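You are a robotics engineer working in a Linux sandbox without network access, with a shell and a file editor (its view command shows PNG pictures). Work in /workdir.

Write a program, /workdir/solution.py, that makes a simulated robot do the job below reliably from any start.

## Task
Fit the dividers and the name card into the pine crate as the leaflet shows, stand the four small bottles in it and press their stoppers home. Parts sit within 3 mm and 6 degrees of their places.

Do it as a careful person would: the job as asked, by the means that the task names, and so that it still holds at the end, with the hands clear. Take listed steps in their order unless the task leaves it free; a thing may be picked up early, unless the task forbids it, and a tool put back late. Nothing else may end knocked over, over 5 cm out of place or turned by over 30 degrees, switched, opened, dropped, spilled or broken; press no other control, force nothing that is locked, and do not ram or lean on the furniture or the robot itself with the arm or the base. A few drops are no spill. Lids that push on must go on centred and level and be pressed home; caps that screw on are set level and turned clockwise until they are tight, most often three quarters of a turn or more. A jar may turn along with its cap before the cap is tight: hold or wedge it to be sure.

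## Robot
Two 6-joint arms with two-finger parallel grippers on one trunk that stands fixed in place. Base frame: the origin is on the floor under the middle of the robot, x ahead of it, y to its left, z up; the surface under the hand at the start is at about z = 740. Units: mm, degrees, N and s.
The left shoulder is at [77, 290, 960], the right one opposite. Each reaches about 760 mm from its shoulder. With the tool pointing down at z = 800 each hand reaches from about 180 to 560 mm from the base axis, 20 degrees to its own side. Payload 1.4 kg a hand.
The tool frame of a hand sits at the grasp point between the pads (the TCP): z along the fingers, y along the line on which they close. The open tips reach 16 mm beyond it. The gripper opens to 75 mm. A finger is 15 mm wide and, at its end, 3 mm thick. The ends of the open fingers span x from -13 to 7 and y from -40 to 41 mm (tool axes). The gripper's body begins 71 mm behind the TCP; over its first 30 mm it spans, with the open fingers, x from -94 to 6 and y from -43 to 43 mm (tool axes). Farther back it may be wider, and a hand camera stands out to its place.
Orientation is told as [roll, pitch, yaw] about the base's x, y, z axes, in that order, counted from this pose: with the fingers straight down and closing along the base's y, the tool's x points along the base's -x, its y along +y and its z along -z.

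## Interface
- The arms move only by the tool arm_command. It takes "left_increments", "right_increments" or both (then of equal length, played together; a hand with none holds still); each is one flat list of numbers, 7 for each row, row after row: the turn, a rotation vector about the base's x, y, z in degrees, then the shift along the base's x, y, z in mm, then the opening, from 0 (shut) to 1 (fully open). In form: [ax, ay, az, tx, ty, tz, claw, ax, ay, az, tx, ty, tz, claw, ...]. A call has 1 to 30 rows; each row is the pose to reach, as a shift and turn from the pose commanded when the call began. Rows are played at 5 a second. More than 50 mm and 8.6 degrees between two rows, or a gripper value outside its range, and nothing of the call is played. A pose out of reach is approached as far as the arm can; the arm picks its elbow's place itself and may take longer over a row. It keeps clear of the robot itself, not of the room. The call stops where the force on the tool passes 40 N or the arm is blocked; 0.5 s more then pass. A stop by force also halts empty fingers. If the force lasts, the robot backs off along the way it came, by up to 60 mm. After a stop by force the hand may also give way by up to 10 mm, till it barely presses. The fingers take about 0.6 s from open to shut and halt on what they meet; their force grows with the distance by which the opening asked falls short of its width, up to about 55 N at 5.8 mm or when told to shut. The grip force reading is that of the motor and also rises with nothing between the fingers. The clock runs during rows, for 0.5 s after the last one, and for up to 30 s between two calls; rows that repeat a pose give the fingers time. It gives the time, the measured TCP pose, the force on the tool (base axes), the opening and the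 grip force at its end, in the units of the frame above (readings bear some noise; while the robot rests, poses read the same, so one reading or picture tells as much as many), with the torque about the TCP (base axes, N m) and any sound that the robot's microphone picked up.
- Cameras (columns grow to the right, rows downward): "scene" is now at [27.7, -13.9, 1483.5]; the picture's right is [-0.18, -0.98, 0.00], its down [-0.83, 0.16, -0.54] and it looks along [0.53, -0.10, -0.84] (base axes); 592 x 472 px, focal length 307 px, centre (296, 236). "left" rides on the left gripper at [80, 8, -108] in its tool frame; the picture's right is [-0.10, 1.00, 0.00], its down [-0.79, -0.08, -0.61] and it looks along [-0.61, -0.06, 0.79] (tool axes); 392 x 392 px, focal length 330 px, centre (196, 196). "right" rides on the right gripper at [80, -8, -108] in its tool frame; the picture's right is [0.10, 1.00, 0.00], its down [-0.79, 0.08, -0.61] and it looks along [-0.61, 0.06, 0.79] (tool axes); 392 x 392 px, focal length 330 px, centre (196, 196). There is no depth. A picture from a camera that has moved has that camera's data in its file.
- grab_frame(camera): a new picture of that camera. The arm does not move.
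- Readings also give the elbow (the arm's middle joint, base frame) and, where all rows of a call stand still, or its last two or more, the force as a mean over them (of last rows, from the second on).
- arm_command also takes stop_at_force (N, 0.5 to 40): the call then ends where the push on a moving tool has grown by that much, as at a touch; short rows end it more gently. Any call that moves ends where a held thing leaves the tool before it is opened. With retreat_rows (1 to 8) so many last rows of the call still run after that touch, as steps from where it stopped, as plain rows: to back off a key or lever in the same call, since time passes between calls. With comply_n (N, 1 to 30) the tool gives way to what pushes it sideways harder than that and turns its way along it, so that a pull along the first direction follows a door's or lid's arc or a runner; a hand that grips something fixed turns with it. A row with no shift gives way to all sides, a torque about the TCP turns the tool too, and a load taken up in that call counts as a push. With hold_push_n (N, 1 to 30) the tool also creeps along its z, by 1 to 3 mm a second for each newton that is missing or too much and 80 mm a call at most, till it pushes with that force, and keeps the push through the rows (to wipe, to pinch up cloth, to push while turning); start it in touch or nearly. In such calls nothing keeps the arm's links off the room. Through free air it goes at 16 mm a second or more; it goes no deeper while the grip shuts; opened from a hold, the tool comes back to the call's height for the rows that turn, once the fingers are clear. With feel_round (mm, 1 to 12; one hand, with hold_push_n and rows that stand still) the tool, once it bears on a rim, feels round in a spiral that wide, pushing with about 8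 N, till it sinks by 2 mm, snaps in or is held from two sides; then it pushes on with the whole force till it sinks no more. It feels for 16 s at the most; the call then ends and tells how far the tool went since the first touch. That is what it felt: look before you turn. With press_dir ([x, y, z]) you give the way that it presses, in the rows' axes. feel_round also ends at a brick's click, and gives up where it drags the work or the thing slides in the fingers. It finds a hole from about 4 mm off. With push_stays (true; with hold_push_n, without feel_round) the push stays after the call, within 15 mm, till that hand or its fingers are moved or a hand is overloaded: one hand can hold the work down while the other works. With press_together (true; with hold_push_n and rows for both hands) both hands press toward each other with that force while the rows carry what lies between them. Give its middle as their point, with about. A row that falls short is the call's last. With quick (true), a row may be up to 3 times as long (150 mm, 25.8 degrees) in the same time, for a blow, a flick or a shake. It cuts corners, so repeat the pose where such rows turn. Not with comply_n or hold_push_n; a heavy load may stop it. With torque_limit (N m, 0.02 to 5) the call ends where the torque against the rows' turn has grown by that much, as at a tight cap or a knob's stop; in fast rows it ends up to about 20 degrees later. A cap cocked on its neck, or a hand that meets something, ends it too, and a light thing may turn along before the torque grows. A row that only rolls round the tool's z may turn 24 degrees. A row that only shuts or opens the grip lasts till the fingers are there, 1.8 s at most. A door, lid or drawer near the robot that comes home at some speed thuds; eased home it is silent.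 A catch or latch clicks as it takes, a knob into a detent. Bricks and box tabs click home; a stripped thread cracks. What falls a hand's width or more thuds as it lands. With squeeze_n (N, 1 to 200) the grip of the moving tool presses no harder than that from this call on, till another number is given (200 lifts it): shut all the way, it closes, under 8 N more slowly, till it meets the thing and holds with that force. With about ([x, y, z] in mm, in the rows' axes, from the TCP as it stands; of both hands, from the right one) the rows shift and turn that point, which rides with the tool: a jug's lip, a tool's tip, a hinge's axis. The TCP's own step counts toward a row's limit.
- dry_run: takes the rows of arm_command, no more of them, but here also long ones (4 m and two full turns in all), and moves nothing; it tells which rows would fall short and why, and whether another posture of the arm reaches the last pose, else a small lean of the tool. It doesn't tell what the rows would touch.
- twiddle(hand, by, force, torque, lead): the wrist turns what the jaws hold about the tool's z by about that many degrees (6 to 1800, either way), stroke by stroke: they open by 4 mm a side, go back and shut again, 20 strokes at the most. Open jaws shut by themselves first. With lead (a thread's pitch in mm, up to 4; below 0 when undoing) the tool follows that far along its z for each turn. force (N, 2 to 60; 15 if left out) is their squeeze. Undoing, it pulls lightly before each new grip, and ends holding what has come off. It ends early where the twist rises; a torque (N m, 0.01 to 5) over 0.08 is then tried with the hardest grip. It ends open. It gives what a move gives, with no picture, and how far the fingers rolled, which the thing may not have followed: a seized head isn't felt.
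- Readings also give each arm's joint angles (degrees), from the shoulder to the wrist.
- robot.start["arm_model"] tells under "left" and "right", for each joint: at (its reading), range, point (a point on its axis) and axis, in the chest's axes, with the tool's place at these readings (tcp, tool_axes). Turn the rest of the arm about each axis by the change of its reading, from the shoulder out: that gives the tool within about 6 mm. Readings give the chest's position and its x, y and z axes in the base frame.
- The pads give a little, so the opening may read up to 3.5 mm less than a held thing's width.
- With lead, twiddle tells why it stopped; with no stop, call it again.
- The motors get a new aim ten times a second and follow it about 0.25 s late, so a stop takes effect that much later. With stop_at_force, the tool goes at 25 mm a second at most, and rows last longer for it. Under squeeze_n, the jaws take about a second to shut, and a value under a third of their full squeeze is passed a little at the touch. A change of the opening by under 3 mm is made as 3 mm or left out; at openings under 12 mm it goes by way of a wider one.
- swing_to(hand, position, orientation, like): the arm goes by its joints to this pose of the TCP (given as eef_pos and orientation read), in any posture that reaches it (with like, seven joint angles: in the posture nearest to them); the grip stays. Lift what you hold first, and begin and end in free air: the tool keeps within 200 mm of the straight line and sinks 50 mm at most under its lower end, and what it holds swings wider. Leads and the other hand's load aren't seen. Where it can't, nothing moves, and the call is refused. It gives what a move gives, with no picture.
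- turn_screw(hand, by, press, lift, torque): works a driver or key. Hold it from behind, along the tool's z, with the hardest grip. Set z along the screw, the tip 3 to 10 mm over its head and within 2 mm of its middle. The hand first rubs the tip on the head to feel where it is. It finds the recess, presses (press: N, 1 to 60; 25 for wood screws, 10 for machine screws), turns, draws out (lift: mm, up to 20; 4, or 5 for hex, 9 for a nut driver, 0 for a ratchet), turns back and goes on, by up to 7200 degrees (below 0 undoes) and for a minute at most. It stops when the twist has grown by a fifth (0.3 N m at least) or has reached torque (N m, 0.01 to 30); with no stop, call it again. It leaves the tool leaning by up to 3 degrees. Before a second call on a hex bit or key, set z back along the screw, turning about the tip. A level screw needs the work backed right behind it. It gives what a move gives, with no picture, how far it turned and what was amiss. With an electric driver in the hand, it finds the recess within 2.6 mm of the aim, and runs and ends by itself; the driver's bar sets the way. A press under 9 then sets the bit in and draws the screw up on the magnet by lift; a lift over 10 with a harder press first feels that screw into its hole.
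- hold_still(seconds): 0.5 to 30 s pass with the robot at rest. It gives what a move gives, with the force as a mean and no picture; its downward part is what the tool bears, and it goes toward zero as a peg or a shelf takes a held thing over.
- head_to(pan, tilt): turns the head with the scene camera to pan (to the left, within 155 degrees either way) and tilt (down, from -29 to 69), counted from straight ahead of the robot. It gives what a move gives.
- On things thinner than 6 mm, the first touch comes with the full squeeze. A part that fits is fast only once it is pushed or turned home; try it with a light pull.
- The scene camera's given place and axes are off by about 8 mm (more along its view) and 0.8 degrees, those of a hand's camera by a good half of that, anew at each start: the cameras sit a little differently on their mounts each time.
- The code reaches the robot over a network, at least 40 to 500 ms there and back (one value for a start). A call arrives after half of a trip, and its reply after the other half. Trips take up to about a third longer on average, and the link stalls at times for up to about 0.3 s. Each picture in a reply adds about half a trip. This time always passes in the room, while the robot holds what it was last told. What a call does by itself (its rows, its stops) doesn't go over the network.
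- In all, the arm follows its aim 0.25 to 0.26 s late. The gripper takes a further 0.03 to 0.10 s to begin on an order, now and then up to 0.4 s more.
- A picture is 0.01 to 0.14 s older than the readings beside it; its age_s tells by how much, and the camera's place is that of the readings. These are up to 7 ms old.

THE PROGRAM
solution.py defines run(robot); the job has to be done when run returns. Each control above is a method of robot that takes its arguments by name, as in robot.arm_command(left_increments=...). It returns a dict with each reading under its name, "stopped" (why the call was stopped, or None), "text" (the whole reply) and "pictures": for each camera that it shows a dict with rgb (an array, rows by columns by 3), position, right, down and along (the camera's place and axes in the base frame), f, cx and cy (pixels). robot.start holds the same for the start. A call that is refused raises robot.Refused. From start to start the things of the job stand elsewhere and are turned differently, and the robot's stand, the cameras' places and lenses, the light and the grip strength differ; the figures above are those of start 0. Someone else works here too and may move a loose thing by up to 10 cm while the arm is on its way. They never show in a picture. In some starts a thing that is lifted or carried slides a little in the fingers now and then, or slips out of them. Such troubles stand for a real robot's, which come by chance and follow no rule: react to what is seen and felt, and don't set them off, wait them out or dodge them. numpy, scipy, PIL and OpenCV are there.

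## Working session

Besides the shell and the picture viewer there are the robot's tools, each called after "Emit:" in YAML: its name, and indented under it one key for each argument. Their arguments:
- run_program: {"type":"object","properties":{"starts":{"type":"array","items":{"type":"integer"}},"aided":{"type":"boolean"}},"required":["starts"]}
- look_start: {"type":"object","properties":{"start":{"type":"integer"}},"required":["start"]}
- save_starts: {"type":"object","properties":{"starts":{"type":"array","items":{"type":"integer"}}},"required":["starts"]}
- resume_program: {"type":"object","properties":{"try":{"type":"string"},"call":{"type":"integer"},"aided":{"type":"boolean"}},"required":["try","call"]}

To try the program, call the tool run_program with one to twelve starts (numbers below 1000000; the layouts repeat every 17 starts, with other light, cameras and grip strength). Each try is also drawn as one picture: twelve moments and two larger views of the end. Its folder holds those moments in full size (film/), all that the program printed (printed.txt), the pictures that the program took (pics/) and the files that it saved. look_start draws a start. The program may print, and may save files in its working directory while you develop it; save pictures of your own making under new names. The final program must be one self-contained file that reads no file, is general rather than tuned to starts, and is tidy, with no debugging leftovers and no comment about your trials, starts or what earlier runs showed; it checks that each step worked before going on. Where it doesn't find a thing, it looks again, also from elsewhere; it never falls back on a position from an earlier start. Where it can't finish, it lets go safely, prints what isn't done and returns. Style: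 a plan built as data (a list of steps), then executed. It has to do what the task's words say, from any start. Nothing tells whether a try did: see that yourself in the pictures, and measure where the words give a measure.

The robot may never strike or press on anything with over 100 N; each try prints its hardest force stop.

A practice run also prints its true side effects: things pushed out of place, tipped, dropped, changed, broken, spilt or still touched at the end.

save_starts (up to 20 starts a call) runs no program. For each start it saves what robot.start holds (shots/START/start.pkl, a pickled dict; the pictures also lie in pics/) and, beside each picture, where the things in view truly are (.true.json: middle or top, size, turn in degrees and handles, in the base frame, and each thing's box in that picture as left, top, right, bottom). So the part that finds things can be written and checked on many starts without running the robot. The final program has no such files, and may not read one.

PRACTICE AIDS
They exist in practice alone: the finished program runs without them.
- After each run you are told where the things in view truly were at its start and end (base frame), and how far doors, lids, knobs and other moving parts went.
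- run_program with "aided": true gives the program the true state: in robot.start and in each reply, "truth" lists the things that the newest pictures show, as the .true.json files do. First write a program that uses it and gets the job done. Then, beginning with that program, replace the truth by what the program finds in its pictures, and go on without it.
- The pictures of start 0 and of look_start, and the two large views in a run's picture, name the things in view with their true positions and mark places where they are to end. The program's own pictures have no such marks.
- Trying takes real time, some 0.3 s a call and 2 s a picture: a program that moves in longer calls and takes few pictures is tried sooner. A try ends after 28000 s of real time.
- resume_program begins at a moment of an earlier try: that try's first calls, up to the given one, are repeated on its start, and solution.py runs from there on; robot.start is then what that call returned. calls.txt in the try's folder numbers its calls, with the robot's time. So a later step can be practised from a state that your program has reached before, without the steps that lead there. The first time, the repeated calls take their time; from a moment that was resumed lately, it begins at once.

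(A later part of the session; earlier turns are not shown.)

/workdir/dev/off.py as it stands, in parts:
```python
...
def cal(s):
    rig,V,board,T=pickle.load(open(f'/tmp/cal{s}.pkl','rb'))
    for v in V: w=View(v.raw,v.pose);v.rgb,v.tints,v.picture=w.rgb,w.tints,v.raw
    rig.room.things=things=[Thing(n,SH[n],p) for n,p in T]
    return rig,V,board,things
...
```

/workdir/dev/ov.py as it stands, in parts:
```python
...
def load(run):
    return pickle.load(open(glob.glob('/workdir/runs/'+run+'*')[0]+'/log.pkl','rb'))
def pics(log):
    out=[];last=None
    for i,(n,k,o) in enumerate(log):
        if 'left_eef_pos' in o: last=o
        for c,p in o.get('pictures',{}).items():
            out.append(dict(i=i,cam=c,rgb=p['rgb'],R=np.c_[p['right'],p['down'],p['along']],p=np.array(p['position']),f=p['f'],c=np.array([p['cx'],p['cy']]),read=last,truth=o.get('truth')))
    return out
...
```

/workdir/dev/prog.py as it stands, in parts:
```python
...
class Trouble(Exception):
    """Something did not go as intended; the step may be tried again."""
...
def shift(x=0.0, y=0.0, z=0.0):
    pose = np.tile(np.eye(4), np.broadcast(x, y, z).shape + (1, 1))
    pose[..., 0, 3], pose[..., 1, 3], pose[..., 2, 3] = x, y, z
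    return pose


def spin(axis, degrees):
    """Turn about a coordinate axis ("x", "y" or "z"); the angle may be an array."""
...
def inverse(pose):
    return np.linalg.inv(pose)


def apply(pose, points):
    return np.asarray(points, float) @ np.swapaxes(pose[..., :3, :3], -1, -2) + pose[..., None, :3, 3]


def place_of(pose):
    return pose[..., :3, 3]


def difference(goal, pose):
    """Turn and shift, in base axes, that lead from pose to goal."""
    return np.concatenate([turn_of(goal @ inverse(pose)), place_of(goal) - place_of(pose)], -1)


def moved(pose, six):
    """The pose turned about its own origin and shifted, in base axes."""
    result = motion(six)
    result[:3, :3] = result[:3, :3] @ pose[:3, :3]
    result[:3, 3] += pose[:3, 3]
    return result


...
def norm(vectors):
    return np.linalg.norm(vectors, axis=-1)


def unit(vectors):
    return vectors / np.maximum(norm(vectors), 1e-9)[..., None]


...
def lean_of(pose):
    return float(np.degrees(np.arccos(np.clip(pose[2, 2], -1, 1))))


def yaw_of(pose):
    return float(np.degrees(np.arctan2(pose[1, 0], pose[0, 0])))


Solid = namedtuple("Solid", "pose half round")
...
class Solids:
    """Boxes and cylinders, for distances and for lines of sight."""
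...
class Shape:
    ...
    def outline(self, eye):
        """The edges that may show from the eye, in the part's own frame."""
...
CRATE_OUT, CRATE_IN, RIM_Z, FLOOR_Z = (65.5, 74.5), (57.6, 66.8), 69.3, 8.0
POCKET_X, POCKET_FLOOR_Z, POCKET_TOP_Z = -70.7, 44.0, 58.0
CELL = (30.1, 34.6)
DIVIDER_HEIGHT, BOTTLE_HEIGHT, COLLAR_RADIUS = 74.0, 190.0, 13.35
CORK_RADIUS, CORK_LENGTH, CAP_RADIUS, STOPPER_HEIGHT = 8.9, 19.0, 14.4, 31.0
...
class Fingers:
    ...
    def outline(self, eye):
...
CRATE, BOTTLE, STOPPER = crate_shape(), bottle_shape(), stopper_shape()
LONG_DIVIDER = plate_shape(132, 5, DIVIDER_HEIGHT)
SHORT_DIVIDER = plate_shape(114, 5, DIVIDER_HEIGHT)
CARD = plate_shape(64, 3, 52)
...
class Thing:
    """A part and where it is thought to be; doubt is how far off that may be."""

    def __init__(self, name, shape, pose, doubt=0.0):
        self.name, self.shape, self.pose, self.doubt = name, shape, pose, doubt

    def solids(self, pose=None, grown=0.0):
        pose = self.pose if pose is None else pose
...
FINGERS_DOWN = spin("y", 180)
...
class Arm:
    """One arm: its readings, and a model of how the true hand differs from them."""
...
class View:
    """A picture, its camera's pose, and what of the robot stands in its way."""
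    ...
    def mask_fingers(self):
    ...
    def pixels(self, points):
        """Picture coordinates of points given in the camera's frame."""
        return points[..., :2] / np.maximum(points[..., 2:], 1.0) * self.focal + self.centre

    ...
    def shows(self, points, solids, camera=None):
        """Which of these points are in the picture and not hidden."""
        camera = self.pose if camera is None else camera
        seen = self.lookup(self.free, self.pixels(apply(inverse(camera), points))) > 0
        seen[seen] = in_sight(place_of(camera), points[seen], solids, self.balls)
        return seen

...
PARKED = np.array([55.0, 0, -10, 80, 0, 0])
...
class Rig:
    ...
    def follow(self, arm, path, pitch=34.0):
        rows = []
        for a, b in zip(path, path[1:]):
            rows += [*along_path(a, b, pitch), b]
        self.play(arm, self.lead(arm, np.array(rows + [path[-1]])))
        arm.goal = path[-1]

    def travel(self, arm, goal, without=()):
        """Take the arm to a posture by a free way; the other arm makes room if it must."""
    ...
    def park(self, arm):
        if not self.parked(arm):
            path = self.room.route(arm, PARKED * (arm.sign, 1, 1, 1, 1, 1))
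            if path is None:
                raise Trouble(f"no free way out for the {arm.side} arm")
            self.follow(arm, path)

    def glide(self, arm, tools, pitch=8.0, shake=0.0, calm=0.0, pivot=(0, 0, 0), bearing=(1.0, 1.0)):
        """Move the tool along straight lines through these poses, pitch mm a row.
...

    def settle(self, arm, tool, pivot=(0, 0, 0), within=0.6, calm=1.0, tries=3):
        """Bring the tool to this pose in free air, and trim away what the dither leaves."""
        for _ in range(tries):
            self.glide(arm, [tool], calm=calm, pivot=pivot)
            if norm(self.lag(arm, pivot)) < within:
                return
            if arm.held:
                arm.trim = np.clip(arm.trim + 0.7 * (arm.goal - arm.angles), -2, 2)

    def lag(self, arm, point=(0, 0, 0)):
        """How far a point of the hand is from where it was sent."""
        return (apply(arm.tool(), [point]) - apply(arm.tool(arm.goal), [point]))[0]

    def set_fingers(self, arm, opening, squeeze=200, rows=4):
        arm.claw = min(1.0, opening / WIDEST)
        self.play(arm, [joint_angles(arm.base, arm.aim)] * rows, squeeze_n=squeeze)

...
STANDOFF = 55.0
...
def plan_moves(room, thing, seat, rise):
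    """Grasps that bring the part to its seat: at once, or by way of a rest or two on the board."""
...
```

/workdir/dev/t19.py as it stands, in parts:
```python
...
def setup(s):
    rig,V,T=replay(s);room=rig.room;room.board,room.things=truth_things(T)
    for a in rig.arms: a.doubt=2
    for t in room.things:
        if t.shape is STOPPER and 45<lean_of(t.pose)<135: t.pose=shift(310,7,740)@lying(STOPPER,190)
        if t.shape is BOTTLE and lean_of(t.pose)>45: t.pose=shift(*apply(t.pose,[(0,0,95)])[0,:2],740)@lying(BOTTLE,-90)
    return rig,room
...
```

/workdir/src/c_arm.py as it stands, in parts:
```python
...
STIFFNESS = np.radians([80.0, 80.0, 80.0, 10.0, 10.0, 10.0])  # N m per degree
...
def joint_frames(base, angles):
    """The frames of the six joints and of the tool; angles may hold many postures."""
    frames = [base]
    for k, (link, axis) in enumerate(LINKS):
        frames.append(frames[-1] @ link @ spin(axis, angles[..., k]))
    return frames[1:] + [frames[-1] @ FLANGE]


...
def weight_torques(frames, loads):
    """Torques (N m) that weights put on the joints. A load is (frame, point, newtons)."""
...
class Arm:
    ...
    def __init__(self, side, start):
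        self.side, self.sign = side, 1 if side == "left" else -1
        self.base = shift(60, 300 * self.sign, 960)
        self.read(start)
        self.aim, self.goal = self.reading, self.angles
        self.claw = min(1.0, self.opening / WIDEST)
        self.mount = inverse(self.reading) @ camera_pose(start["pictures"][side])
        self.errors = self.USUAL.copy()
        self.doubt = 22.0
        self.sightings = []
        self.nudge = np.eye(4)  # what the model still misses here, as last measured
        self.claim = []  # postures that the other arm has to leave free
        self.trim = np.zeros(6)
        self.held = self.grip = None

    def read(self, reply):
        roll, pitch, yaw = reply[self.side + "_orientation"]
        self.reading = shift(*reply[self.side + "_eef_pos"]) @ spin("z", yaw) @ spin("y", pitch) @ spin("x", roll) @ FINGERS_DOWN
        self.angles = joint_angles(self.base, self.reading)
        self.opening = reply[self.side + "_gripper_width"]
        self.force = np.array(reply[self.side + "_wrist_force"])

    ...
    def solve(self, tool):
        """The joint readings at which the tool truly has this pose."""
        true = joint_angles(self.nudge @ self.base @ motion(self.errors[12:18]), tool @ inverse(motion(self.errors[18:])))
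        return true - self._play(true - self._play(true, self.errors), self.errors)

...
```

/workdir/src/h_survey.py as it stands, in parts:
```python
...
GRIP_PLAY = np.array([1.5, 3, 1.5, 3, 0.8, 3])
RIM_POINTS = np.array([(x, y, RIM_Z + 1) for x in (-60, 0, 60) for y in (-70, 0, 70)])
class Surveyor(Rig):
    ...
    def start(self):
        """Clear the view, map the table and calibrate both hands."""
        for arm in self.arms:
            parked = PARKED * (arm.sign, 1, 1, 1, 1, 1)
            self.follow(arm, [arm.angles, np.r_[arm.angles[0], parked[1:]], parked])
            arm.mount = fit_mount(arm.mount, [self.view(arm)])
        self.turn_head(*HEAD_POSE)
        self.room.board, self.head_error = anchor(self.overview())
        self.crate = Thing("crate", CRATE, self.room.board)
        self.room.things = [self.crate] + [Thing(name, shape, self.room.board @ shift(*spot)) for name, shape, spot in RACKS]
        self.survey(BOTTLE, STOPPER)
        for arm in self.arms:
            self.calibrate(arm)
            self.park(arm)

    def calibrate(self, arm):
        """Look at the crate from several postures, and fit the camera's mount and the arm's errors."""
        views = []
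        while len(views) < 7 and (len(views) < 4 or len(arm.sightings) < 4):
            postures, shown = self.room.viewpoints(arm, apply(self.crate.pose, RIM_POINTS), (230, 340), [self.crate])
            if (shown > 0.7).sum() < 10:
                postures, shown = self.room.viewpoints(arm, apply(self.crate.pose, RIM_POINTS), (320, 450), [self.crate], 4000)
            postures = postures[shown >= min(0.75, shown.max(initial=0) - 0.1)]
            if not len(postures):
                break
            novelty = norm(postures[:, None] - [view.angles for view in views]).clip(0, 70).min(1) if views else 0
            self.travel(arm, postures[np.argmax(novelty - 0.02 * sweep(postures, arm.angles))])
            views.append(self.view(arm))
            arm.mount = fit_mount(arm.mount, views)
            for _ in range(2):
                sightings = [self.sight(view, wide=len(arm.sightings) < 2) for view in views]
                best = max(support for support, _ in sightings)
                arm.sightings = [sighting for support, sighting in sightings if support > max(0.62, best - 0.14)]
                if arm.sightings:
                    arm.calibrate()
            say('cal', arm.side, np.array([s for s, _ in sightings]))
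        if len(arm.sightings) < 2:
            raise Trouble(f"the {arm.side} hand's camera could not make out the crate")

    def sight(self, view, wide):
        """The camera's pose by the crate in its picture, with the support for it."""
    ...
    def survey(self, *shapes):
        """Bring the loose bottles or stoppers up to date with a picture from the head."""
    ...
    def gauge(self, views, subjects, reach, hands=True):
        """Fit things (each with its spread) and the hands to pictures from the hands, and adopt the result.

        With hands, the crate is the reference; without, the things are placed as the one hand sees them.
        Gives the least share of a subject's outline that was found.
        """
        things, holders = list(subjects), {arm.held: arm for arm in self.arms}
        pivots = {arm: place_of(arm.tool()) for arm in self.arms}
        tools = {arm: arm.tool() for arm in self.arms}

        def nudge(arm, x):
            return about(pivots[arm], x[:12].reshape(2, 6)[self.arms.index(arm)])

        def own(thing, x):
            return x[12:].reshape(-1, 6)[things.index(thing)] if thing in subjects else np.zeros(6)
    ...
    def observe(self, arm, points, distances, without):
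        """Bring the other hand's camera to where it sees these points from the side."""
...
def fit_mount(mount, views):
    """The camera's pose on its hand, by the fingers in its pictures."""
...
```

```bash
cd /workdir; df -h /workdir | tail -1; python3 - <<'E'
def sub(f,a,b):
    s=open(f).read(); assert a in s,(f,a); open(f,'w').write(s.replace(a,b))
f='src/h_survey.py'
sub(f,"fit_mount(arm.mount, [self","fit_mount(arm.rated_mount, [self")
sub(f,"fit_mount(arm.mount, views)","fit_mount(arm.rated_mount, views)")
sub('src/c_arm.py',"self.mount = inverse(self.reading)","self.mount = self.rated_mount = inverse(self.reading)")
sub('src/b_shapes.py',"""pose, doubt

    def solids""","""pose, doubt
        self.seated = False

    def solids""")
E
cat > src/i_job.py <<'E'


# ------------------------------------------------------------------------ handling parts

Seat = namedtuple("Seat", "shape pose entry")  # in the crate's frame; entry: height over the seat at which the part goes in
STANDING_PLAY = {BOTTLE: (0.7, 0.7, 0.1, 8, 8, 4), STOPPER: (0.7, 0.7, 0.1, 8, 8, 4)}
RACK_PLAY, LYING_PLAY, SEATED_PLAY = (0.7, 2, 1.5, 5, 5, 3), (3, 3, 8, 8, 8, 4), (0.3, 0.3, 0.1, 1.5, 1.5, 0.5)
WIDTHS = {LONG_DIVIDER: 5, SHORT_DIVIDER: 5, CARD: 3, BOTTLE: 2 * COLLAR_RADIUS, STOPPER: 2 * CAP_RADIUS}


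def corners_of(shape):
    """The points of a part that lead the way into its seat."""
    half = shape.solids[0].half
    return np.array([(0, 0, 0)] if shape.solids[0].round else [(0, -half[1], 0), (0, half[1], 0)])


def landmarks(shape, pose):
    """Points just outside a part that an observer should see."""
    half, top = shape.solids[0].half, max(s.pose[2, 3] + s.half[2] for s in shape.solids)
    sides = [(0, -1), (0, 1)] + [(-1, 0), (1, 0)] * shape.solids[0].round
    return apply(pose, [(*(half[:2] * side), z) for side in sides for z in (0, top / 2, 0.8 * top)])


class Job(Surveyor):
    """Takes the parts and brings them to their seats."""

    def __init__(self, robot):
        super().__init__(robot)
        self.filled = {}

    def fit_part(self, title, seat):
        thing, moves = self.choose(seat)
        for grasp in moves[:-1]:
            self.take(thing, grasp)
            self.set_down(thing, grasp)
        self.take(thing, moves[-1])
        self.insert(thing, moves[-1], seat)
        self.filled[title] = thing

    def host(self, seat):
        """What the seat belongs to: for a stopper the bottle, else the crate."""
        if seat.shape is not STOPPER:
            return self.crate
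        bottles = [thing for thing in self.room.things if thing.shape is BOTTLE]
        return min(bottles, key=lambda thing: norm(place_of(thing.pose) - place_of(self.crate.pose @ seat.pose)))

    def place(self, seat):
        host = self.host(seat)
        return host.pose @ (shift(z=BOTTLE_HEIGHT - CORK_LENGTH) if seat.shape is STOPPER else seat.pose)

    def choose(self, seat):
        """A loose part for this seat, and the grasps that bring it there."""
        loose = [thing for thing in self.room.things if thing.shape is seat.shape and not thing.seated]
        front = place_of(self.crate.pose) - 130 * X
        for thing in sorted(loose, key=lambda thing: 10 * lean_of(thing.pose) + norm(place_of(thing.pose) - front)):
            moves = plan_moves(self.room, thing, self.place(seat), seat.entry + 16)
            if moves:
                say('plan', thing.name, place_of(thing.pose).round(), [(g.arm.side, round(lean_of(g.grip.pose @ spin('x', 180))), place_of(inverse(g.grip.pose)).round(), round(lean_of(g.pick))) for g in moves])
                return thing, moves
        raise Trouble("no part in reach")

    def take(self, thing, grasp):
        """Close in on the part under the eye of the hand's camera, grip it and lift it."""
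        arm, grip = grasp.arm, grasp.grip
        relation = inverse(thing.pose) @ grasp.pick @ inverse(grip.pose)
        play = STANDING_PLAY.get(thing.shape, RACK_PLAY) if lean_of(thing.pose) < 45 else LYING_PLAY
        arm.nudge = np.eye(4)
        self.set_fingers(arm, grip.opening)
        self.travel(arm, arm.solve(thing.pose @ relation @ shift(z=-STANDOFF)))
        views = []
        for reach, back in ((14, 22), (4, 0), (2, None)):
            views.append(self.view(arm))
            if not self.gauge(views, {thing: play}, reach, hands=False):
                raise Trouble(f"the {thing.name} is not where it was seen")
            if back is not None:
                self.settle(arm, thing.pose @ relation @ shift(z=-back), within=1.5, shake=1)
        say('grip off', difference(inverse(arm.tool()) @ thing.pose, inverse(relation)))
        self.set_fingers(arm, 0, rows=6)
        say('closed', arm.opening, self.lag(arm))
        if arm.opening < WIDTHS[thing.shape] * 0.3:
            raise Trouble(f"the fingers missed the {thing.name}")
        arm.held, arm.grip = thing, grip.pose.copy()
        arm.grip[:3, 3] += (place_of(inverse(arm.tool()) @ thing.pose) - place_of(inverse(relation))) * (1, 0, 1)
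        self.glide(arm, [shift(z=30) @ arm.tool(arm.goal)], pitch=5, shake=1, bearing=(0, 1))
        say('lifted', arm.opening, self.lag(arm))
        self.gauge([self.view(arm)], {thing: GRIP_PLAY}, 4, hands=False)

    def measure(self, eyes, thing, seat, reach):
        subjects = {thing: GRIP_PLAY}
        if seat.shape is STOPPER:
            subjects[self.host(seat)] = SEATED_PLAY
        if not self.gauge([self.view(arm) for arm in eyes], subjects, reach):
            raise Trouble(f"the {thing.name} could not be made out")
        TRUTH(self, thing)

    def insert(self, thing, grasp, seat):
        arm, host, corners = grasp.arm, self.host(seat), corners_of(thing.shape)
        relation = inverse(host.pose) @ grasp.place

        def tool(height):
            return host.pose @ shift(z=height) @ relation @ inverse(arm.grip)

        def offset():
            local = apply(inverse(host.pose @ relation) @ arm.tool() @ arm.grip, corners) - corners
            say('offset', local.round(1).tolist(), 'lag', self.lag(arm, place_of(arm.grip)), 'trim', arm.trim, 'F', arm.force)
            return norm(local[:, :2]).max(), local[:, 2].max()

        self.travel(arm, arm.solve(tool(seat.entry + 16)))
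        arm.claim = list(arm.solve(np.array([tool(0), tool(0) @ shift(z=-STANDOFF)])))
        points = np.r_[landmarks(thing.shape, arm.tool() @ arm.grip),
                       apply(host.pose, [(0, 0, 191), (0, 0, 150)] if thing.shape is STOPPER else RIM_POINTS[::2])]
        eyes = self.observe(arm, points, {BOTTLE: (290, 380), STOPPER: (170, 280)}.get(thing.shape, (210, 320)), [host])
        self.measure(eyes, thing, seat, 8)
        offset()
        for attempt in range(4):
            for _ in range(4):
                self.settle(arm, tool(seat.entry + 5), pivot=place_of(arm.grip), within=0.5)
                self.measure(eyes, thing, seat, 3)
                if offset()[0] < 0.6:
                    break
            self.glide(arm, [tool(seat.entry - 1)], pitch=2, shake=1, calm=0.7, pivot=place_of(arm.grip))
            offset()
            self.glide(arm, [tool(seat.entry - 8)], pitch=2, shake=1, calm=0.7, pivot=place_of(arm.grip))
            offset()
            self.measure(eyes, thing, seat, 3)
            if offset()[1] < seat.entry - 4:
                break
        else:
            raise Trouble(f"the {thing.name} does not go in")
        for height in [h for h in (seat.entry - 20, 8) if 7 < h < seat.entry - 15]:
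            self.glide(arm, [tool(height)], pitch=4, shake=1, calm=0.7, pivot=place_of(arm.grip))
            offset()
            self.measure(eyes, thing, seat, 3)
            offset()
        self.glide(arm, [tool(4 if thing.shape is STOPPER else -1)], pitch=2, shake=1, calm=0.7, pivot=place_of(arm.grip), bearing=(1, 0))
        offset()
        self.measure(eyes, thing, seat, 3)
        offset()
        self.release(arm, grasp.grip.opening)
        thing.seated, thing.doubt = True, 0
        self.gauge([self.view(eye) for eye in eyes], {thing: (1, 1, 0.5, 2, 2, 2)}, 3)
        TRUTH(self, thing)
        if thing.shape is STOPPER:
            self.press(arm, thing, tool_pose=arm.tool(arm.goal) @ shift(z=STANDOFF))
            self.gauge([self.view(eye) for eye in eyes], {thing: (1, 1, 0.5, 2, 2, 3), host: SEATED_PLAY}, 6)
            TRUTH(self, thing)
            TRUTH(self, host)
        arm.claim = []

    def press(self, arm, thing, tool_pose):
        """Push the part down with the shut finger tips."""
        tip = (5 if tool_pose[2, 0] < 0 else -5, 0, 16)
        top = apply(thing.pose, [(0, 0, STOPPER_HEIGHT)])[0]
        tool = shift(*(top - apply(tool_pose, [tip])[0])) @ tool_pose
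        self.set_fingers(arm, 0)
        self.glide(arm, [shift(z=12) @ tool])
        self.settle(arm, shift(z=3) @ tool, pivot=tip, within=1.5)
        self.glide(arm, [tool], pitch=2, shake=1)
        for force in (3, 6, 10, 14, 18, 22, 26, 30, 32, 32):
            sunk = min(self.lag(arm, tip)[2] + (arm.tool(arm.goal) - tool)[2, 3], 0)
            arm.goal = arm.solve(shift(z=sunk - 0.5) @ tool)
            extra = weight_torques(joint_frames(arm.base, arm.goal), [(6, tip, force)]) / STIFFNESS
            self.play(arm, [arm.goal + extra] * 3)
            say('press', force, 'sunk %.1f' % sunk, 'lag', self.lag(arm, tip), 'F', arm.force, 'extra', extra, 'dq', arm.angles - arm.goal)
        self.play(arm, [arm.goal + extra * share for share in (0.8, 0.6, 0.4, 0.2, 0, 0)])
        self.glide(arm, [shift(z=25) @ tool], pitch=6)

    def release(self, arm, opening):
        thing = arm.held
        thing.pose, arm.held, arm.trim = arm.tool() @ arm.grip, None, np.zeros(6)
        arm.goal = arm.angles
        self.play(arm, [arm.goal] * 2)
        self.set_fingers(arm, opening)
        self.glide(arm, [arm.tool(arm.goal) @ shift(z=-STANDOFF)], pitch=7, shake=1)
E
cat > src/j_plan.py <<'E'


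# ------------------------------------------------------------------------------ the plan

Step = namedtuple("Step", "title seat")
CELLS = [("back left", (1, 1)), ("back right", (1, -1)), ("front left", (-1, 1)), ("front right", (-1, -1))]


def plan():
    """The job, in the order of the leaflet."""
    divider_top = FLOOR_Z + DIVIDER_HEIGHT
    cells = [(name, shift(*np.multiply(signs, CELL), FLOOR_Z)) for name, signs in CELLS]
    return [Step("fit the long divider", Seat(LONG_DIVIDER, shift(z=FLOOR_Z), RIM_Z - FLOOR_Z)),
            Step("fit the short divider", Seat(SHORT_DIVIDER, shift(z=FLOOR_Z) @ spin("z", 90), divider_top - FLOOR_Z)),
            Step("put the name card in its pocket", Seat(CARD, shift(POCKET_X, 0, POCKET_FLOOR_Z), POCKET_TOP_Z - POCKET_FLOOR_Z)),
            *[Step(f"stand the {name} bottle in the crate", Seat(BOTTLE, cell, divider_top - FLOOR_Z)) for name, cell in cells],
            *[Step(f"stopper the {name} bottle", Seat(STOPPER, cell @ shift(z=BOTTLE_HEIGHT - CORK_LENGTH), CORK_LENGTH))
              for name, cell in cells]]
E
python3 - <<'E'
def sub(f,a,b):
    s=open(f).read(); assert a in s,(f,a); open(f,'w').write(s.replace(a,b))
f='/workdir/src/f_rig.py'
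sub(f,"within=0.6, calm=1.0, tries=3):","within=0.6, shake=0.0, tries=3):")
sub(f,"self.glide(arm, [tool], calm=calm, pivot=pivot)","self.glide(arm, [tool], shake=shake, calm=1, pivot=pivot)")
E
cat > dev/state.py <<'E'
# ---- pickling of the job's state
import pickle as _pickle, os as _os
_SHAPES=dict(CRATE=CRATE,BOTTLE=BOTTLE,STOPPER=STOPPER,LONG_DIVIDER=LONG_DIVIDER,SHORT_DIVIDER=SHORT_DIVIDER,CARD=CARD)
_CLASSES={k:v for k,v in list(globals().items()) if isinstance(v,type) and v.__module__==Thing.__module__}
def _flat(o,pics,memo):
    if isinstance(o,Shape): return ('@shape',[k for k,v in _SHAPES.items() if v is o][0])
    if isinstance(o,dict) and 'rgb' in o: return ('@pic',pics(o))
    if isinstance(o,tuple) and hasattr(o,'_fields'): return ('@nt',type(o).__name__,[_flat(v,pics,memo) for v in o])
    if type(o).__name__ in _CLASSES:
        if id(o) not in memo:
            memo[id(o)]=None
            memo[id(o)]=(type(o).__name__,{k:_flat(v,pics,memo) for k,v in vars(o).items() if k not in ('robot','rgb','tints','free')})
        return ('@obj',id(o))
    if isinstance(o,dict): return ('@dict',[(_flat(k,pics,memo),_flat(v,pics,memo)) for k,v in o.items()])
    if isinstance(o,list): return [_flat(v,pics,memo) for v in o]
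    if isinstance(o,tuple): return ('@tuple',[_flat(v,pics,memo) for v in o])
    return o
def save_state(path,o,pics):
    memo={};f=_flat(o,pics,memo);_pickle.dump((f,memo),open(path,'wb'))
def load_state(path,pics):
    f,memo=_pickle.load(open(path,'rb'));objs={i:object.__new__(_CLASSES[c]) for i,(c,_) in memo.items()}
    def un(o):
        if isinstance(o,list): return [un(v) for v in o]
        if not isinstance(o,tuple): return o
        if o[0]=='@shape': return _SHAPES[o[1]]
        if o[0]=='@pic': return pics(o[1])
        if o[0]=='@nt': return _CLASSES[o[1]](*un(o[2]))
        if o[0]=='@obj': return objs[o[1]]
        if o[0]=='@dict': return {un(k):un(v) for k,v in o[1]}
        return tuple(un(o[1]))
    for i,(c,d) in memo.items(): vars(objs[i]).update({k:un(v) for k,v in d.items()})
    for o in objs.values():
        if isinstance(o,View) and o.picture:
            w=View(o.picture,o.pose);o.rgb,o.tints,o.free=w.rgb,w.tints,w.free
            if o.arm: o.mask_fingers()
    return un(f)
E
cat > dev/harness.py <<'E'
# ---- development harness
import time as _time, traceback as _tb, json as _json
np.set_printoptions(precision=2,suppress=True,linewidth=200,legacy='1.25')
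class Tap:
    def __init__(s,robot):
        s.robot=robot;s.start=robot.start;s.Refused=robot.Refused;s.log=[('start',{},robot.start)];s.truth=robot.start.get('truth');s.t=0;s.base=0;s.known={}
    def __getattr__(s,name):
        def call(**k):
            o=getattr(s.robot,name)(**k);s.log.append((name,k,o))
            if name=='grab_frame':
                if s.log[-2][0]!='grab_frame' or not s.truth: s.truth=[]
                s.truth=s.truth+[t for t in o.get('truth') or [] if t not in s.truth]
            s.t=o.get('time_s',s.t)
            if o.get('stopped'): say('STOPPED',o['stopped'])
            return o
        return call
TAP=None
def call_no(): return len(TAP.log)-1+TAP.base
def say(*a):
    with open('say.txt','a') as f: print(f'[{call_no()} {TAP.t:.0f}s]' if TAP else '',*a,file=f)
def _pic(p):
    for i in range(len(TAP.log)-1,-1,-1):
        for c,q in (TAP.log[i][2].get('pictures') or {}).items():
            if q is p: return (i,c)
def SAVE(tag,*o):
    _os.makedirs('st',exist_ok=True);save_state(f'st/{call_no():03d}_{tag}.pkl',list(o),_pic)
def DEBUG(views,items):
    ims=[]
    for v in views[-3:]:
        im=cv2.resize(np.clip(v.rgb-12,0,255).astype(np.uint8),None,fx=2,fy=2,interpolation=cv2.INTER_CUBIC)
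        for shape,(camera,pose),screens,view in items:
            if view is not v: continue
            T=inverse(camera)@pose;o=shape.outline(place_of(inverse(T)))
            S=Solids(screens+[Solid(pose@s.pose,s.half,s.round) for s in shape.opaque])
            keep=v.shows(apply(pose,o.points+.3*unit(o.outward)),S,camera)
            for u in v.pixels(apply(T,o.points[keep]))*2: cv2.circle(im,(int(u[0]*8-4),int(u[1]*8-4)),6,(255,255,0) if shape is CRATE else (0,255,255),-1,cv2.LINE_AA,3)
        ims.append(im)
    _os.makedirs('dbg',exist_ok=True);cv2.imwrite(f'dbg/{call_no():03d}.jpg',np.hstack(ims)[...,::-1],[1,88])
def TRUTH(job,thing):
    T=[t for t in TAP.truth or [] if 'centre' in t]
    for t in T:
        if 'crate' in t['name']: TAP.known['crate']=t
    key={'bottle':'wine bottle'}.get(thing.name,thing.name);c=TAP.known.get('crate')
    T=[t for t in T if key in t['name']]
    if not T or not c: return
    top=max(s.pose[2,3]+s.half[2] for s in thing.shape.solids)
    mine=apply(inverse(job.crate.pose)@thing.pose,[(0,0,top/2)])[0]
    o=np.array(c['centre'])+(5,0,-35)
    t=min(T,key=lambda t:norm(t['centre']-o-mine))
    say('  truth',thing.name,t['centre']-o,'tilt',t['tilt'],'yaw',t['yaw'],'| mine',mine.round(1),'lean %.1f yaw %.1f'%(lean_of(thing.pose),yaw_of(inverse(job.crate.pose)@thing.pose)),'| crate',c['centre'],c['yaw'],c['tilt'])
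def harness(body):
    def run(robot):
        global TAP
        TAP=Tap(robot);t=_time.time()
        try: body(TAP)
        except Exception: print(_tb.format_exc()[-700:]);say(_tb.format_exc())
        finally: _pickle.dump(TAP.log,open('log.pkl','wb'))
        print('calls',len(TAP.log),'sim',TAP.t,'real %.0f cpu %.0f'%(_time.time()-t,_time.process_time()))
    return run
def resumed(robot):
    if robot.start.get('time_s',0)<=0.5 and 'pictures' in robot.start and len(robot.start['pictures'])==3: return None
    path=open('/workdir/dev/resume.txt').read().strip()
    job=load_state(path,lambda i:None)[0];job.robot=robot;TAP.base=int(_os.path.basename(path).split('_')[0]);return job
E
cat > dev/x_try.py <<'E'
def body(robot):
    job=resumed(robot)
    if not job:
        job=Job(robot);job.start()
    for step in plan():
        if step.title in job.filled: continue
        SAVE('step',job);say('=====',step.title)
        if step.title=='stopper the back left bottle':
            for a in job.arms: job.park(a)
            job.survey(STOPPER)
        job.fit_part(*step)
    for a in job.arms: job.park(a)
run=harness(body)
E
cat > build.py <<'E'
"""build.py [final | names of dev parts]: dev/prog.py always; solution.py when given arguments"""
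import glob,sys,re
src=''.join(open(f).read() for f in sorted(glob.glob('/workdir/src/*.py')))
stubs='\n\ndef say(*a): pass\ndef DEBUG(*a): pass\ndef TRUTH(*a): pass\ndef SAVE(*a): pass\n'
open('/workdir/dev/prog.py','w').write(src+stubs+open('/workdir/dev/state.py').read())
clean=re.sub(r'(?m)^ *(say|DEBUG|TRUTH|SAVE)\(.*\n','',src)
if sys.argv[1:]==['final']: open('/workdir/solution.py','w').write(clean)
elif len(sys.argv)>1:
    open('/workdir/solution.py','w').write(src+''.join('\n\n'+open(f'/workdir/dev/{n}.py').read() for n in ['state','harness']+sys.argv[1:]))
print(len(clean.splitlines()),'lines')
E
sed -i 's/^        things, holders = list(subjects)/        SAVE("gauge", self, views, subjects, reach, hands)\n&/' src/h_survey.py
python3 build.py x_try; python3 -c "import numpy; print(numpy.__version__)"; python3 - <<'E'
import pickle
L=pickle.load(open('/workdir/runs/007_start17/log.pkl','rb'))
print([t for t in L[-1][2]['truth'] if 'crate' in t['name'] or 'board' in t['name'] or 'stopper' in t['name']])
E
cat -A runs/007_start17/calls.txt | head -2; grep -n "crate" shots/0/pics/000_scene.true.json | head
```

```text
/dev/vda        252G  2.8G   79G   4% /
1550 lines
2.3.5
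[{'name': 'cork stopper', 'centre': [454.0, -141.0, 764.0], 'size': [29.0, 29.0, 31.0], 'yaw': -155.0, 'tilt': 0, 'foot_top_z': [749.0, 780.0]}, {'name': 'cork stopper', 'centre': [570.0, -337.0, 764.0], 'size': [29.0, 29.0, 31.0], 'yaw': -75.0, 'tilt': 0, 'foot_top_z': [749.0, 780.0]}, {'name': 'cork stopper', 'centre': [488.0, -329.0, 764.0], 'size': [29.0, 29.0, 31.0], 'yaw': -140.0, 'tilt': 0, 'foot_top_z': [749.0, 780.0]}, {'name': 'cork stopper', 'centre': [580.0, -263.0, 764.0], 'size': [29.0, 29.0, 31.0], 'yaw': 100.0, 'tilt': 0, 'foot_top_z': [749.0, 780.0]}]
1 4.2 s arm_command$
2 4.3 s grab_frame$
1:{"time_s": 0.0, "things": [{"name": "long divider", "centre": [465.0, 270.0, 786.0], "size": [132.0, 5.0, 74.0], "yaw": -90.0, "tilt": 0, "foot_top_z": [749.0, 823.0], "box": [121, 254, 183, 269]}, {"name": "short divider", "centre": [555.0, 270.0, 786.0], "size": [114.0, 5.0, 74.0], "yaw": -90.0, "tilt": 0, "foot_top_z": [749.0, 823.0], "box": [128, 224, 143, 240]}, {"name": "name card", "centre": [385.0, 270.0, 775.0], "size": [64.0, 3.0, 52.0], "yaw": -90.0, "tilt": 0, "foot_top_z": [749.0, 801.0], "box": [137, 283, 170, 295]}, {"name": "small rhubarb wine bottle", "centre": [353.0, -196.0, 844.0], "size": [51.0, 51.0, 190.0], "yaw": 67.0, "tilt": 0, "foot_top_z": [749.0, 939.0], "box": [329, 229, 355, 281]}, {"name": "small rhubarb wine bottle", "centre": [329.0, -327.0, 844.0], "size": [51.0, 51.0, 190.0], "yaw": -106.0, "tilt": 0, "foot_top_z": [749.0, 939.0], "box": [379, 228, 417, 281]}, {"name": "small rhubarb wine bottle", "centre": [617.0, -68.0, 844.0], "size": [51.0, 51.0, 190.0], "yaw": -83.0, "tilt": 0, "foot_top_z": [749.0, 939.0], "box": [263, 153, 283, 209]}, {"name": "small rhubarb wine bottle", "centre": [363.0, 12.0, 844.0], "size": [51.0, 51.0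, 190.0], "yaw": -163.0, "tilt": 0, "foot_top_z": [749.0, 939.0], "box": [244, 241, 270, 292]}, {"name": "cork stopper", "centre": [454.0, -141.0, 764.0], "size": [29.0, 29.0, 31.0], "yaw": -155.0, "tilt": 0, "foot_top_z": [749.0, 780.0], "box": [305, 234, 315, 247]}, {"name": "cork stopper", "centre": [570.0, -337.0, 764.0], "size": [29.0, 29.0, 31.0], "yaw": -75.0, "tilt": 0, "foot_top_z": [749.0, 780.0], "box": [360, 192, 370, 204]}, {"name": "cork stopper", "centre": [488.0, -329.0, 764.0], "size": [29.0, 29.0, 31.0], "yaw": -140.0, "tilt": 0, "foot_top_z": [749.0, 780.0], "box": [366, 214, 377, 225]}, {"name": "cork stopper", "centre": [580.0, -263.0, 764.0], "size": [29.0, 29.0, 31.0], "yaw": 100.0, "tilt": 0, "foot_top_z": [749.0, 780.0], "box": [335, 193, 346, 205]}, {"name": "pine bottle crate", "centre": [480.0, 40.0, 784.0], "size": [149.0, 141.0, 70.0], "yaw": -90.0, "tilt": 0, "foot_top_z": [749.0, 819.0], "box": [215, 208, 274, 271]}, {"name": "green work board", "centre": [485.0, 40.0, 752.0], "size": [800.0, 320.0, 25.0], "yaw": -90.0, "tilt": 0, "foot_top_z": [740.0, 765.0], "box": [85, 183, 390, 330]}]}
```

```bash
cd /workdir/dev; cat > mock.py <<'E'
# kinematic mock without vision, to catch plain errors and to check planning
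import sys,pickle,json,glob,time,os;sys.path.insert(0,'/workdir/dev')
import off,prog
from prog import *
from t19 import setup
class Mock:
    Refused=RuntimeError
    def __init__(s,i):
        s.start=pickle.load(open(f'/workdir/shots/{i}/start.pkl','rb'));s.state=dict(s.start);s.n=0
        s.pose={h:Arm(h,s.start).reading for h in ('left','right')}
    def arm_command(s,**k):
        s.n+=1
        for h in s.pose:
            if h+'_increments' in k:
                r=np.reshape(k[h+'_increments'],(-1,7));assert len(r)<=30 and np.isfinite(r).all()
                s.pose[h]=P=moved(s.pose[h],r[-1,:6]);s.state['time_s']+=.5+.2*len(r);s.state[h+'_gripper_width']=max(r[-1,6]*75,20)
                s.state[h+'_eef_pos']=P[:3,3];s.state[h+'_orientation']=Rotation.from_matrix((P@inverse(FINGERS_DOWN))[:3,:3]).as_euler('xyz',degrees=True)
        return dict(s.state)
    def head_to(s,**k): return dict(s.state)
    def grab_frame(s,camera): s.n+=1;return dict(pictures=s.start['pictures'])
def mocked(i):
    job=Job(Mock(i));_,room=setup(i+17);job.room.board,job.room.things=room.board,room.things;job.crate=room.things[0]
    for a in job.arms: job.follow(a,[a.angles,PARKED*(a.sign,1,1,1,1,1)]);a.doubt=2
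    return job
Job.gauge=lambda s,*a,**k:True
if __name__=='__main__':
  for i in map(int,sys.argv[1:]):
    prog.say=lambda *a: print(*a) if a[0] in ('plan','observer') else None
    job=mocked(i);t=time.time()
    for step in plan(): job.fit_part(*step)
    print(i,job.robot.n,'calls',job.robot.state['time_s'],time.time()-t)
E
python3 mock.py 3 2>&1 | tail -30; cat > t21.py <<'E'
from off import *
import prog
prog.say=print
rig,V,board,things=cal(20)
job=object.__new__(Job);vars(job).update(vars(rig));job.crate=things[0]
W=[v for v in V if v.cam=='left'];a=job.arms[0];a.angles=W[2].angles
t=time.time();print(job.gauge([W[2]],{things[0]:SEATED_PLAY},5),time.time()-t)
print(job.sight(W[2],False)[0],time.time()-t);print(fit_mount(a.mount,W[:4]),time.time()-t)
E
python3 t6.py >/dev/null; python3 t21.py
```

```text
plan stopper [ 466. -278.  740.] [('right', 30, array([-5.,  0., 32.]), 0)]
observer 3 0.8571428571428571 0.9 [-72. 260.  47.]
Traceback (most recent call last):
  File "/workdir/dev/mock.py", line 30, in <module>
    for step in plan(): job.fit_part(*step)
                        ~~~~~~~~~~~~^^^^^^^
  File "/workdir/dev/prog.py", line 1411, in fit_part
    self.insert(thing, moves[-1], seat)
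    ~~~~~~~~~~~^^^^^^^^^^^^^^^^^^^^^^^^
  File "/workdir/dev/prog.py", line 1518, in insert
    self.press(arm, thing, tool_pose=arm.tool(arm.goal) @ shift(z=STANDOFF))
    ~~~~~~~~~~^^^^^^^^^^^^^^^^^^^^^^^^^^^^^^^^^^^^^^^^^^^^^^^^^^^^^^^^^^^^^^
  File "/workdir/dev/prog.py", line 1537, in press
    self.play(arm, [arm.goal + extra] * 3)
    ~~~~~~~~~^^^^^^^^^^^^^^^^^^^^^^^^^^^^^
  File "/workdir/dev/prog.py", line 1007, in play
    step = difference(pose, last)
  File "/workdir/dev/prog.py", line 72, in difference
    return np.concatenate([turn_of(goal @ inverse(pose)), place_of(goal) - place_of(pose)], -1)
                           ~~~~~~~^^^^^^^^^^^^^^^^^^^^^^
  File "/workdir/dev/prog.py", line 55, in turn_of
    return Rotation.from_matrix(pose[..., :3, :3]).as_rotvec(degrees=True)
           ~~~~~~~~~~~~~~~~~~~~^^^^^^^^^^^^^^^^^^^
  File "scipy/spatial/transform/_rotation.pyx", line 1159, in scipy.spatial.transform._rotation.Rotation.from_matrix
numpy.linalg.LinAlgError: SVD did not converge
gauge ['crate', 'crate'] n [[181], [181]] sup [0.99 0.99] x [[0.1, -0.0, 0.0, -0.4, 0.4, 0.5], [0.0, 0.0, 0.0, 0.0, 0.0, 0.0], [-0.0, 0.0, -0.0, 0.1, -0.1, -0.0]]
True 0.09105825424194336
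0.9890710382513661 0.17911100387573242
[[  -0.09   -0.79   -0.61   74.55]
 [   1.     -0.07   -0.06   10.15]
 [   0.     -0.61    0.79 -104.69]
 [   0.      0.      0.      1.  ]] 0.38179636001586914
```

Emit:
run_program:
  starts: [37,39,41,46]
  aided: true

```text
start 37: the program ran to its end; ended at 1201 s after 558 calls; force stops 0; side effects: none; picture: runs/009_start37/film.png
truly, at the start (base frame, mm): long divider middle [415.0, 370.0, 786.0], turned -90.0 degrees; short divider middle [505.0, 370.0, 786.0], turned -90.0 degrees; name card middle [335.0, 370.0, 775.0], turned -90.0 degrees; small rhubarb wine bottle middle [342.0, -130.0, 844.0], turned -165.0 degrees; small rhubarb wine bottle middle [509.0, -178.0, 844.0], turned -161.0 degrees; small rhubarb wine bottle middle [305.0, -255.0, 844.0], turned -112.0 degrees; small rhubarb wine bottle middle [519.0, 2.0, 844.0], turned 131.0 degrees; cork stopper middle [319.0, 95.0, 764.0], turned -6.0 degrees; cork stopper middle [466.0, -278.0, 755.0], turned 41.0 degrees; cork stopper middle [373.0, 7.0, 764.0], turned -83.0 degrees; cork stopper middle [294.0, 44.0, 764.0], turned 109.0 degrees; pine bottle crate middle [430.0, 140.0, 784.0], turned -90.0 degrees; green work board middle [435.0, 140.0, 752.0], turned -90.0 degrees
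truly, at the end (base frame, mm): long divider middle [435.0, 140.0, 794.0], turned 90.0 degrees; short divider middle [435.0, 141.0, 794.0], turned 180.0 degrees; name card middle [365.0, 141.0, 820.0], turned -90.0 degrees; small rhubarb wine bottle middle [464.0, 106.0, 852.0], turned -145.0 degrees; small rhubarb wine bottle middle [403.0, 178.0, 852.0], turned -129.0 degrees; small rhubarb wine bottle middle [404.0, 110.0, 852.0], turned -16.0 degrees; small rhubarb wine bottle middle [463.0, 177.0, 852.0], turned 142.0 degrees; cork stopper middle [463.0, 177.0, 945.0], turned -55.0 degrees; cork stopper middle [404.0, 110.0, 945.0], turned 23.0 degrees; cork stopper middle [403.0, 178.0, 945.0], turned -104.0 degrees; cork stopper middle [464.0, 106.0, 945.0], turned 139.0 degrees
calls 559 sim 1201.2 real 1940 cpu 79

start 39: the program ran to its end; ended at 1097 s after 583 calls; force stops 0; side effects: none; picture: runs/009_start39/film.png
truly, at the start (base frame, mm): long divider middle [415.0, 320.0, 786.0], turned -90.0 degrees; short divider middle [505.0, 320.0, 786.0], turned -90.0 degrees; name card middle [335.0, 320.0, 775.0], turned -90.0 degrees; small rhubarb wine bottle middle [298.0, -294.0, 844.0], turned -4.0 degrees; small rhubarb wine bottle middle [499.0, -345.0, 835.0], turned -175.0 degrees; small rhubarb wine bottle middle [562.0, 98.0, 844.0], turned 95.0 degrees; small rhubarb wine bottle middle [397.0, -79.0, 844.0], turned 18.0 degrees; cork stopper middle [436.0, -142.0, 764.0], turned 176.0 degrees; cork stopper middle [286.0, -184.0, 764.0], turned 87.0 degrees; cork stopper middle [300.0, -47.0, 764.0], turned 95.0 degrees; cork stopper middle [552.0, -227.0, 764.0], turned -49.0 degrees; pine bottle crate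 middle [430.0, 90.0, 784.0], turned -90.0 degrees; green work board middle [435.0, 90.0, 752.0], turned -90.0 degrees
truly, at the end (base frame, mm): long divider middle [435.0, 90.0, 794.0], turned 90.0 degrees; short divider middle [435.0, 90.0, 794.0], turned 0.0 degrees; name card middle [364.0, 90.0, 820.0], turned -90.0 degrees; small rhubarb wine bottle middle [403.0, 121.0, 852.0], turned 26.0 degrees; small rhubarb wine bottle middle [405.0, 54.0, 852.0], turned -136.0 degrees; small rhubarb wine bottle middle [464.0, 53.0, 852.0], turned 64.0 degrees; small rhubarb wine bottle middle [463.0, 126.0, 852.0], turned 38.0 degrees; cork stopper middle [464.0, 53.0, 945.0], turned -174.0 degrees; cork stopper middle [403.0, 121.0, 945.0], turned 123.0 degrees; cork stopper middle [463.0, 126.0, 945.0], turned 135.0 degrees; cork stopper middle [405.0, 54.0, 945.0], turned -11.0 degrees
calls 584 sim 1096.6 real 1798 cpu 112

start 41: the program ran to its end; ended at 534 s after 264 calls; force stops 0; side effects: crate bottle0 is still touched; picture: runs/009_start41/film.png
truly, at the start (base frame, mm): long divider middle [465.0, 320.0, 786.0], turned -90.0 degrees; short divider middle [555.0, 320.0, 786.0], turned -90.0 degrees; name card middle [385.0, 320.0, 775.0], turned -90.0 degrees; small rhubarb wine bottle middle [531.0, -180.0, 844.0], turned -86.0 degrees; small rhubarb wine bottle middle [507.0, -298.0, 844.0], turned 49.0 degrees; small rhubarb wine bottle middle [342.0, -9.0, 844.0], turned 157.0 degrees; small rhubarb wine bottle middle [352.0, -258.0, 844.0], turned -30.0 degrees; cork stopper middle [575.0, -75.0, 764.0], turned 104.0 degrees; cork stopper middle [339.0, -137.0, 764.0], turned -103.0 degrees; cork stopper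 middle [436.0, -305.0, 764.0], turned 81.0 degrees; cork stopper middle [353.0, -80.0, 764.0], turned 45.0 degrees; pine bottle crate middle [480.0, 90.0, 784.0], turned -90.0 degrees; green work board middle [485.0, 90.0, 752.0], turned -90.0 degrees
truly, at the end (base frame, mm): long divider middle [485.0, 90.0, 794.0], turned 90.0 degrees; short divider middle [485.0, 90.0, 794.0], turned 180.0 degrees; name card middle [415.0, 89.0, 820.0], turned -90.0 degrees; small rhubarb wine bottle middle [528.0, 59.0, 914.0], turned -38.0 degrees; small rhubarb wine bottle middle [507.0, -298.0, 844.0], turned 49.0 degrees; small rhubarb wine bottle middle [513.0, 128.0, 852.0], turned -131.0 degrees; small rhubarb wine bottle middle [352.0, -258.0, 844.0], turned -30.0 degrees; cork stopper middle [575.0, -75.0, 764.0], turned 104.0 degrees; cork stopper middle [339.0, -137.0, 764.0], turned -103.0 degrees; cork stopper middle [436.0, -305.0, 764.0], turned 81.0 degrees; cork stopper middle [353.0, -80.0, 764.0], turned 45.0 degrees; pine bottle crate middle [480.0, 90.0, 784.0], turned -90.0 degrees; green work board middle [485.0, 90.0, 752.0], turned -90.0 degrees; crate leaflet middle [801.0, 27.0, 873.0], turned -83.0 degrees
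Traceback (most recent call last):
  File "solution.py", line 1661, in run
    try: body(TAP)
         ~~~~^^^^^
  File "solution.py", line 1682, in body
    job.fit_part(*step)
    ~~~~~~~~~~~~^^^^^^^
  File "solution.py", line 1411, in fit_part
    self.insert(thing, moves[-1], seat)
    ~~~~~~~~~~~^^^^^^^^^^^^^^^^^^^^^^^^
  File "solution.py", line 1507, in insert
    self.measure(eyes, thing, seat, 3)
    ~~~~~~~~~~~~^^^^^^^^^^^^^^^^^^^^^^
  File "solution.py", line 1467, in measure
    raise Trouble(f"the {thing.name} could not be made out")
<run_path>.Trouble: the bottle could not be made out

calls 265 sim 533.5 real 854 cpu 33

start 46: the program ran to its end; ended at 901 s after 460 calls; force stops 0; side effects: crate stopper0 is still touched; picture: runs/009_start46/film.png
truly, at the start (base frame, mm): long divider middle [465.0, 370.0, 786.0], turned -90.0 degrees; short divider middle [555.0, 370.0, 786.0], turned -90.0 degrees; name card middle [385.0, 370.0, 775.0], turned -90.0 degrees; small rhubarb wine bottle middle [479.0, -74.0, 844.0], turned -177.0 degrees; small rhubarb wine bottle middle [542.0, -207.0, 844.0], turned -50.0 degrees; small rhubarb wine bottle middle [573.0, 11.0, 844.0], turned -69.0 degrees; small rhubarb wine bottle middle [602.0, 96.0, 844.0], turned -171.0 degrees; cork stopper middle [358.0, -117.0, 764.0], turned 140.0 degrees; cork stopper middle [518.0, -300.0, 755.0], turned -176.0 degrees; cork stopper middle [357.0, 107.0, 764.0], turned -115.0 degrees; cork stopper middle [413.0, -294.0, 755.0], turned 126.0 degrees; pine bottle crate middle [480.0, 140.0, 784.0], turned -90.0 degrees; green work board middle [485.0, 140.0, 752.0], turned -90.0 degrees
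truly, at the end (base frame, mm): long divider middle [485.0, 140.0, 794.0], turned -90.0 degrees; short divider middle [485.0, 140.0, 794.0], turned 180.0 degrees; name card middle [415.0, 141.0, 820.0], turned -90.0 degrees; small rhubarb wine bottle middle [453.0, 176.0, 852.0], turned -147.0 degrees; small rhubarb wine bottle middle [453.0, 103.0, 852.0], turned -30.0 degrees; small rhubarb wine bottle middle [513.0, 107.0, 852.0], turned -97.0 degrees; small rhubarb wine bottle middle [513.0, 176.0, 852.0], turned -160.0 degrees; cork stopper middle [515.0, 102.0, 963.0], turned 170.0 degrees; cork stopper middle [518.0, -300.0, 755.0], turned -176.0 degrees; cork stopper middle [513.0, 176.0, 945.0], turned -134.0 degrees; cork stopper middle [413.0, -294.0, 755.0], turned 126.0 degrees; pine bottle crate middle [480.0, 140.0, 784.0], turned -90.0 degrees; green work board middle [485.0, 140.0, 752.0], turned -90.0 degrees; crate leaflet middle [812.0, 104.0, 873.0], turned -92.0 degrees
Traceback (most recent call last):
  File "solution.py", line 1661, in run
    try: body(TAP)
         ~~~~^^^^^
  File "solution.py", line 1682, in body
    job.fit_part(*step)
    ~~~~~~~~~~~~^^^^^^^
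  File "solution.py", line 1411, in fit_part
    self.insert(thing, moves[-1], seat)
    ~~~~~~~~~~~^^^^^^^^^^^^^^^^^^^^^^^^
  File "solution.py", line 1503, in insert
    raise Trouble(f"the {thing.name} does not go in")
<run_path>.Trouble: the stopper does not go in

calls 461 sim 900.4 real 1387 cpu 55
```

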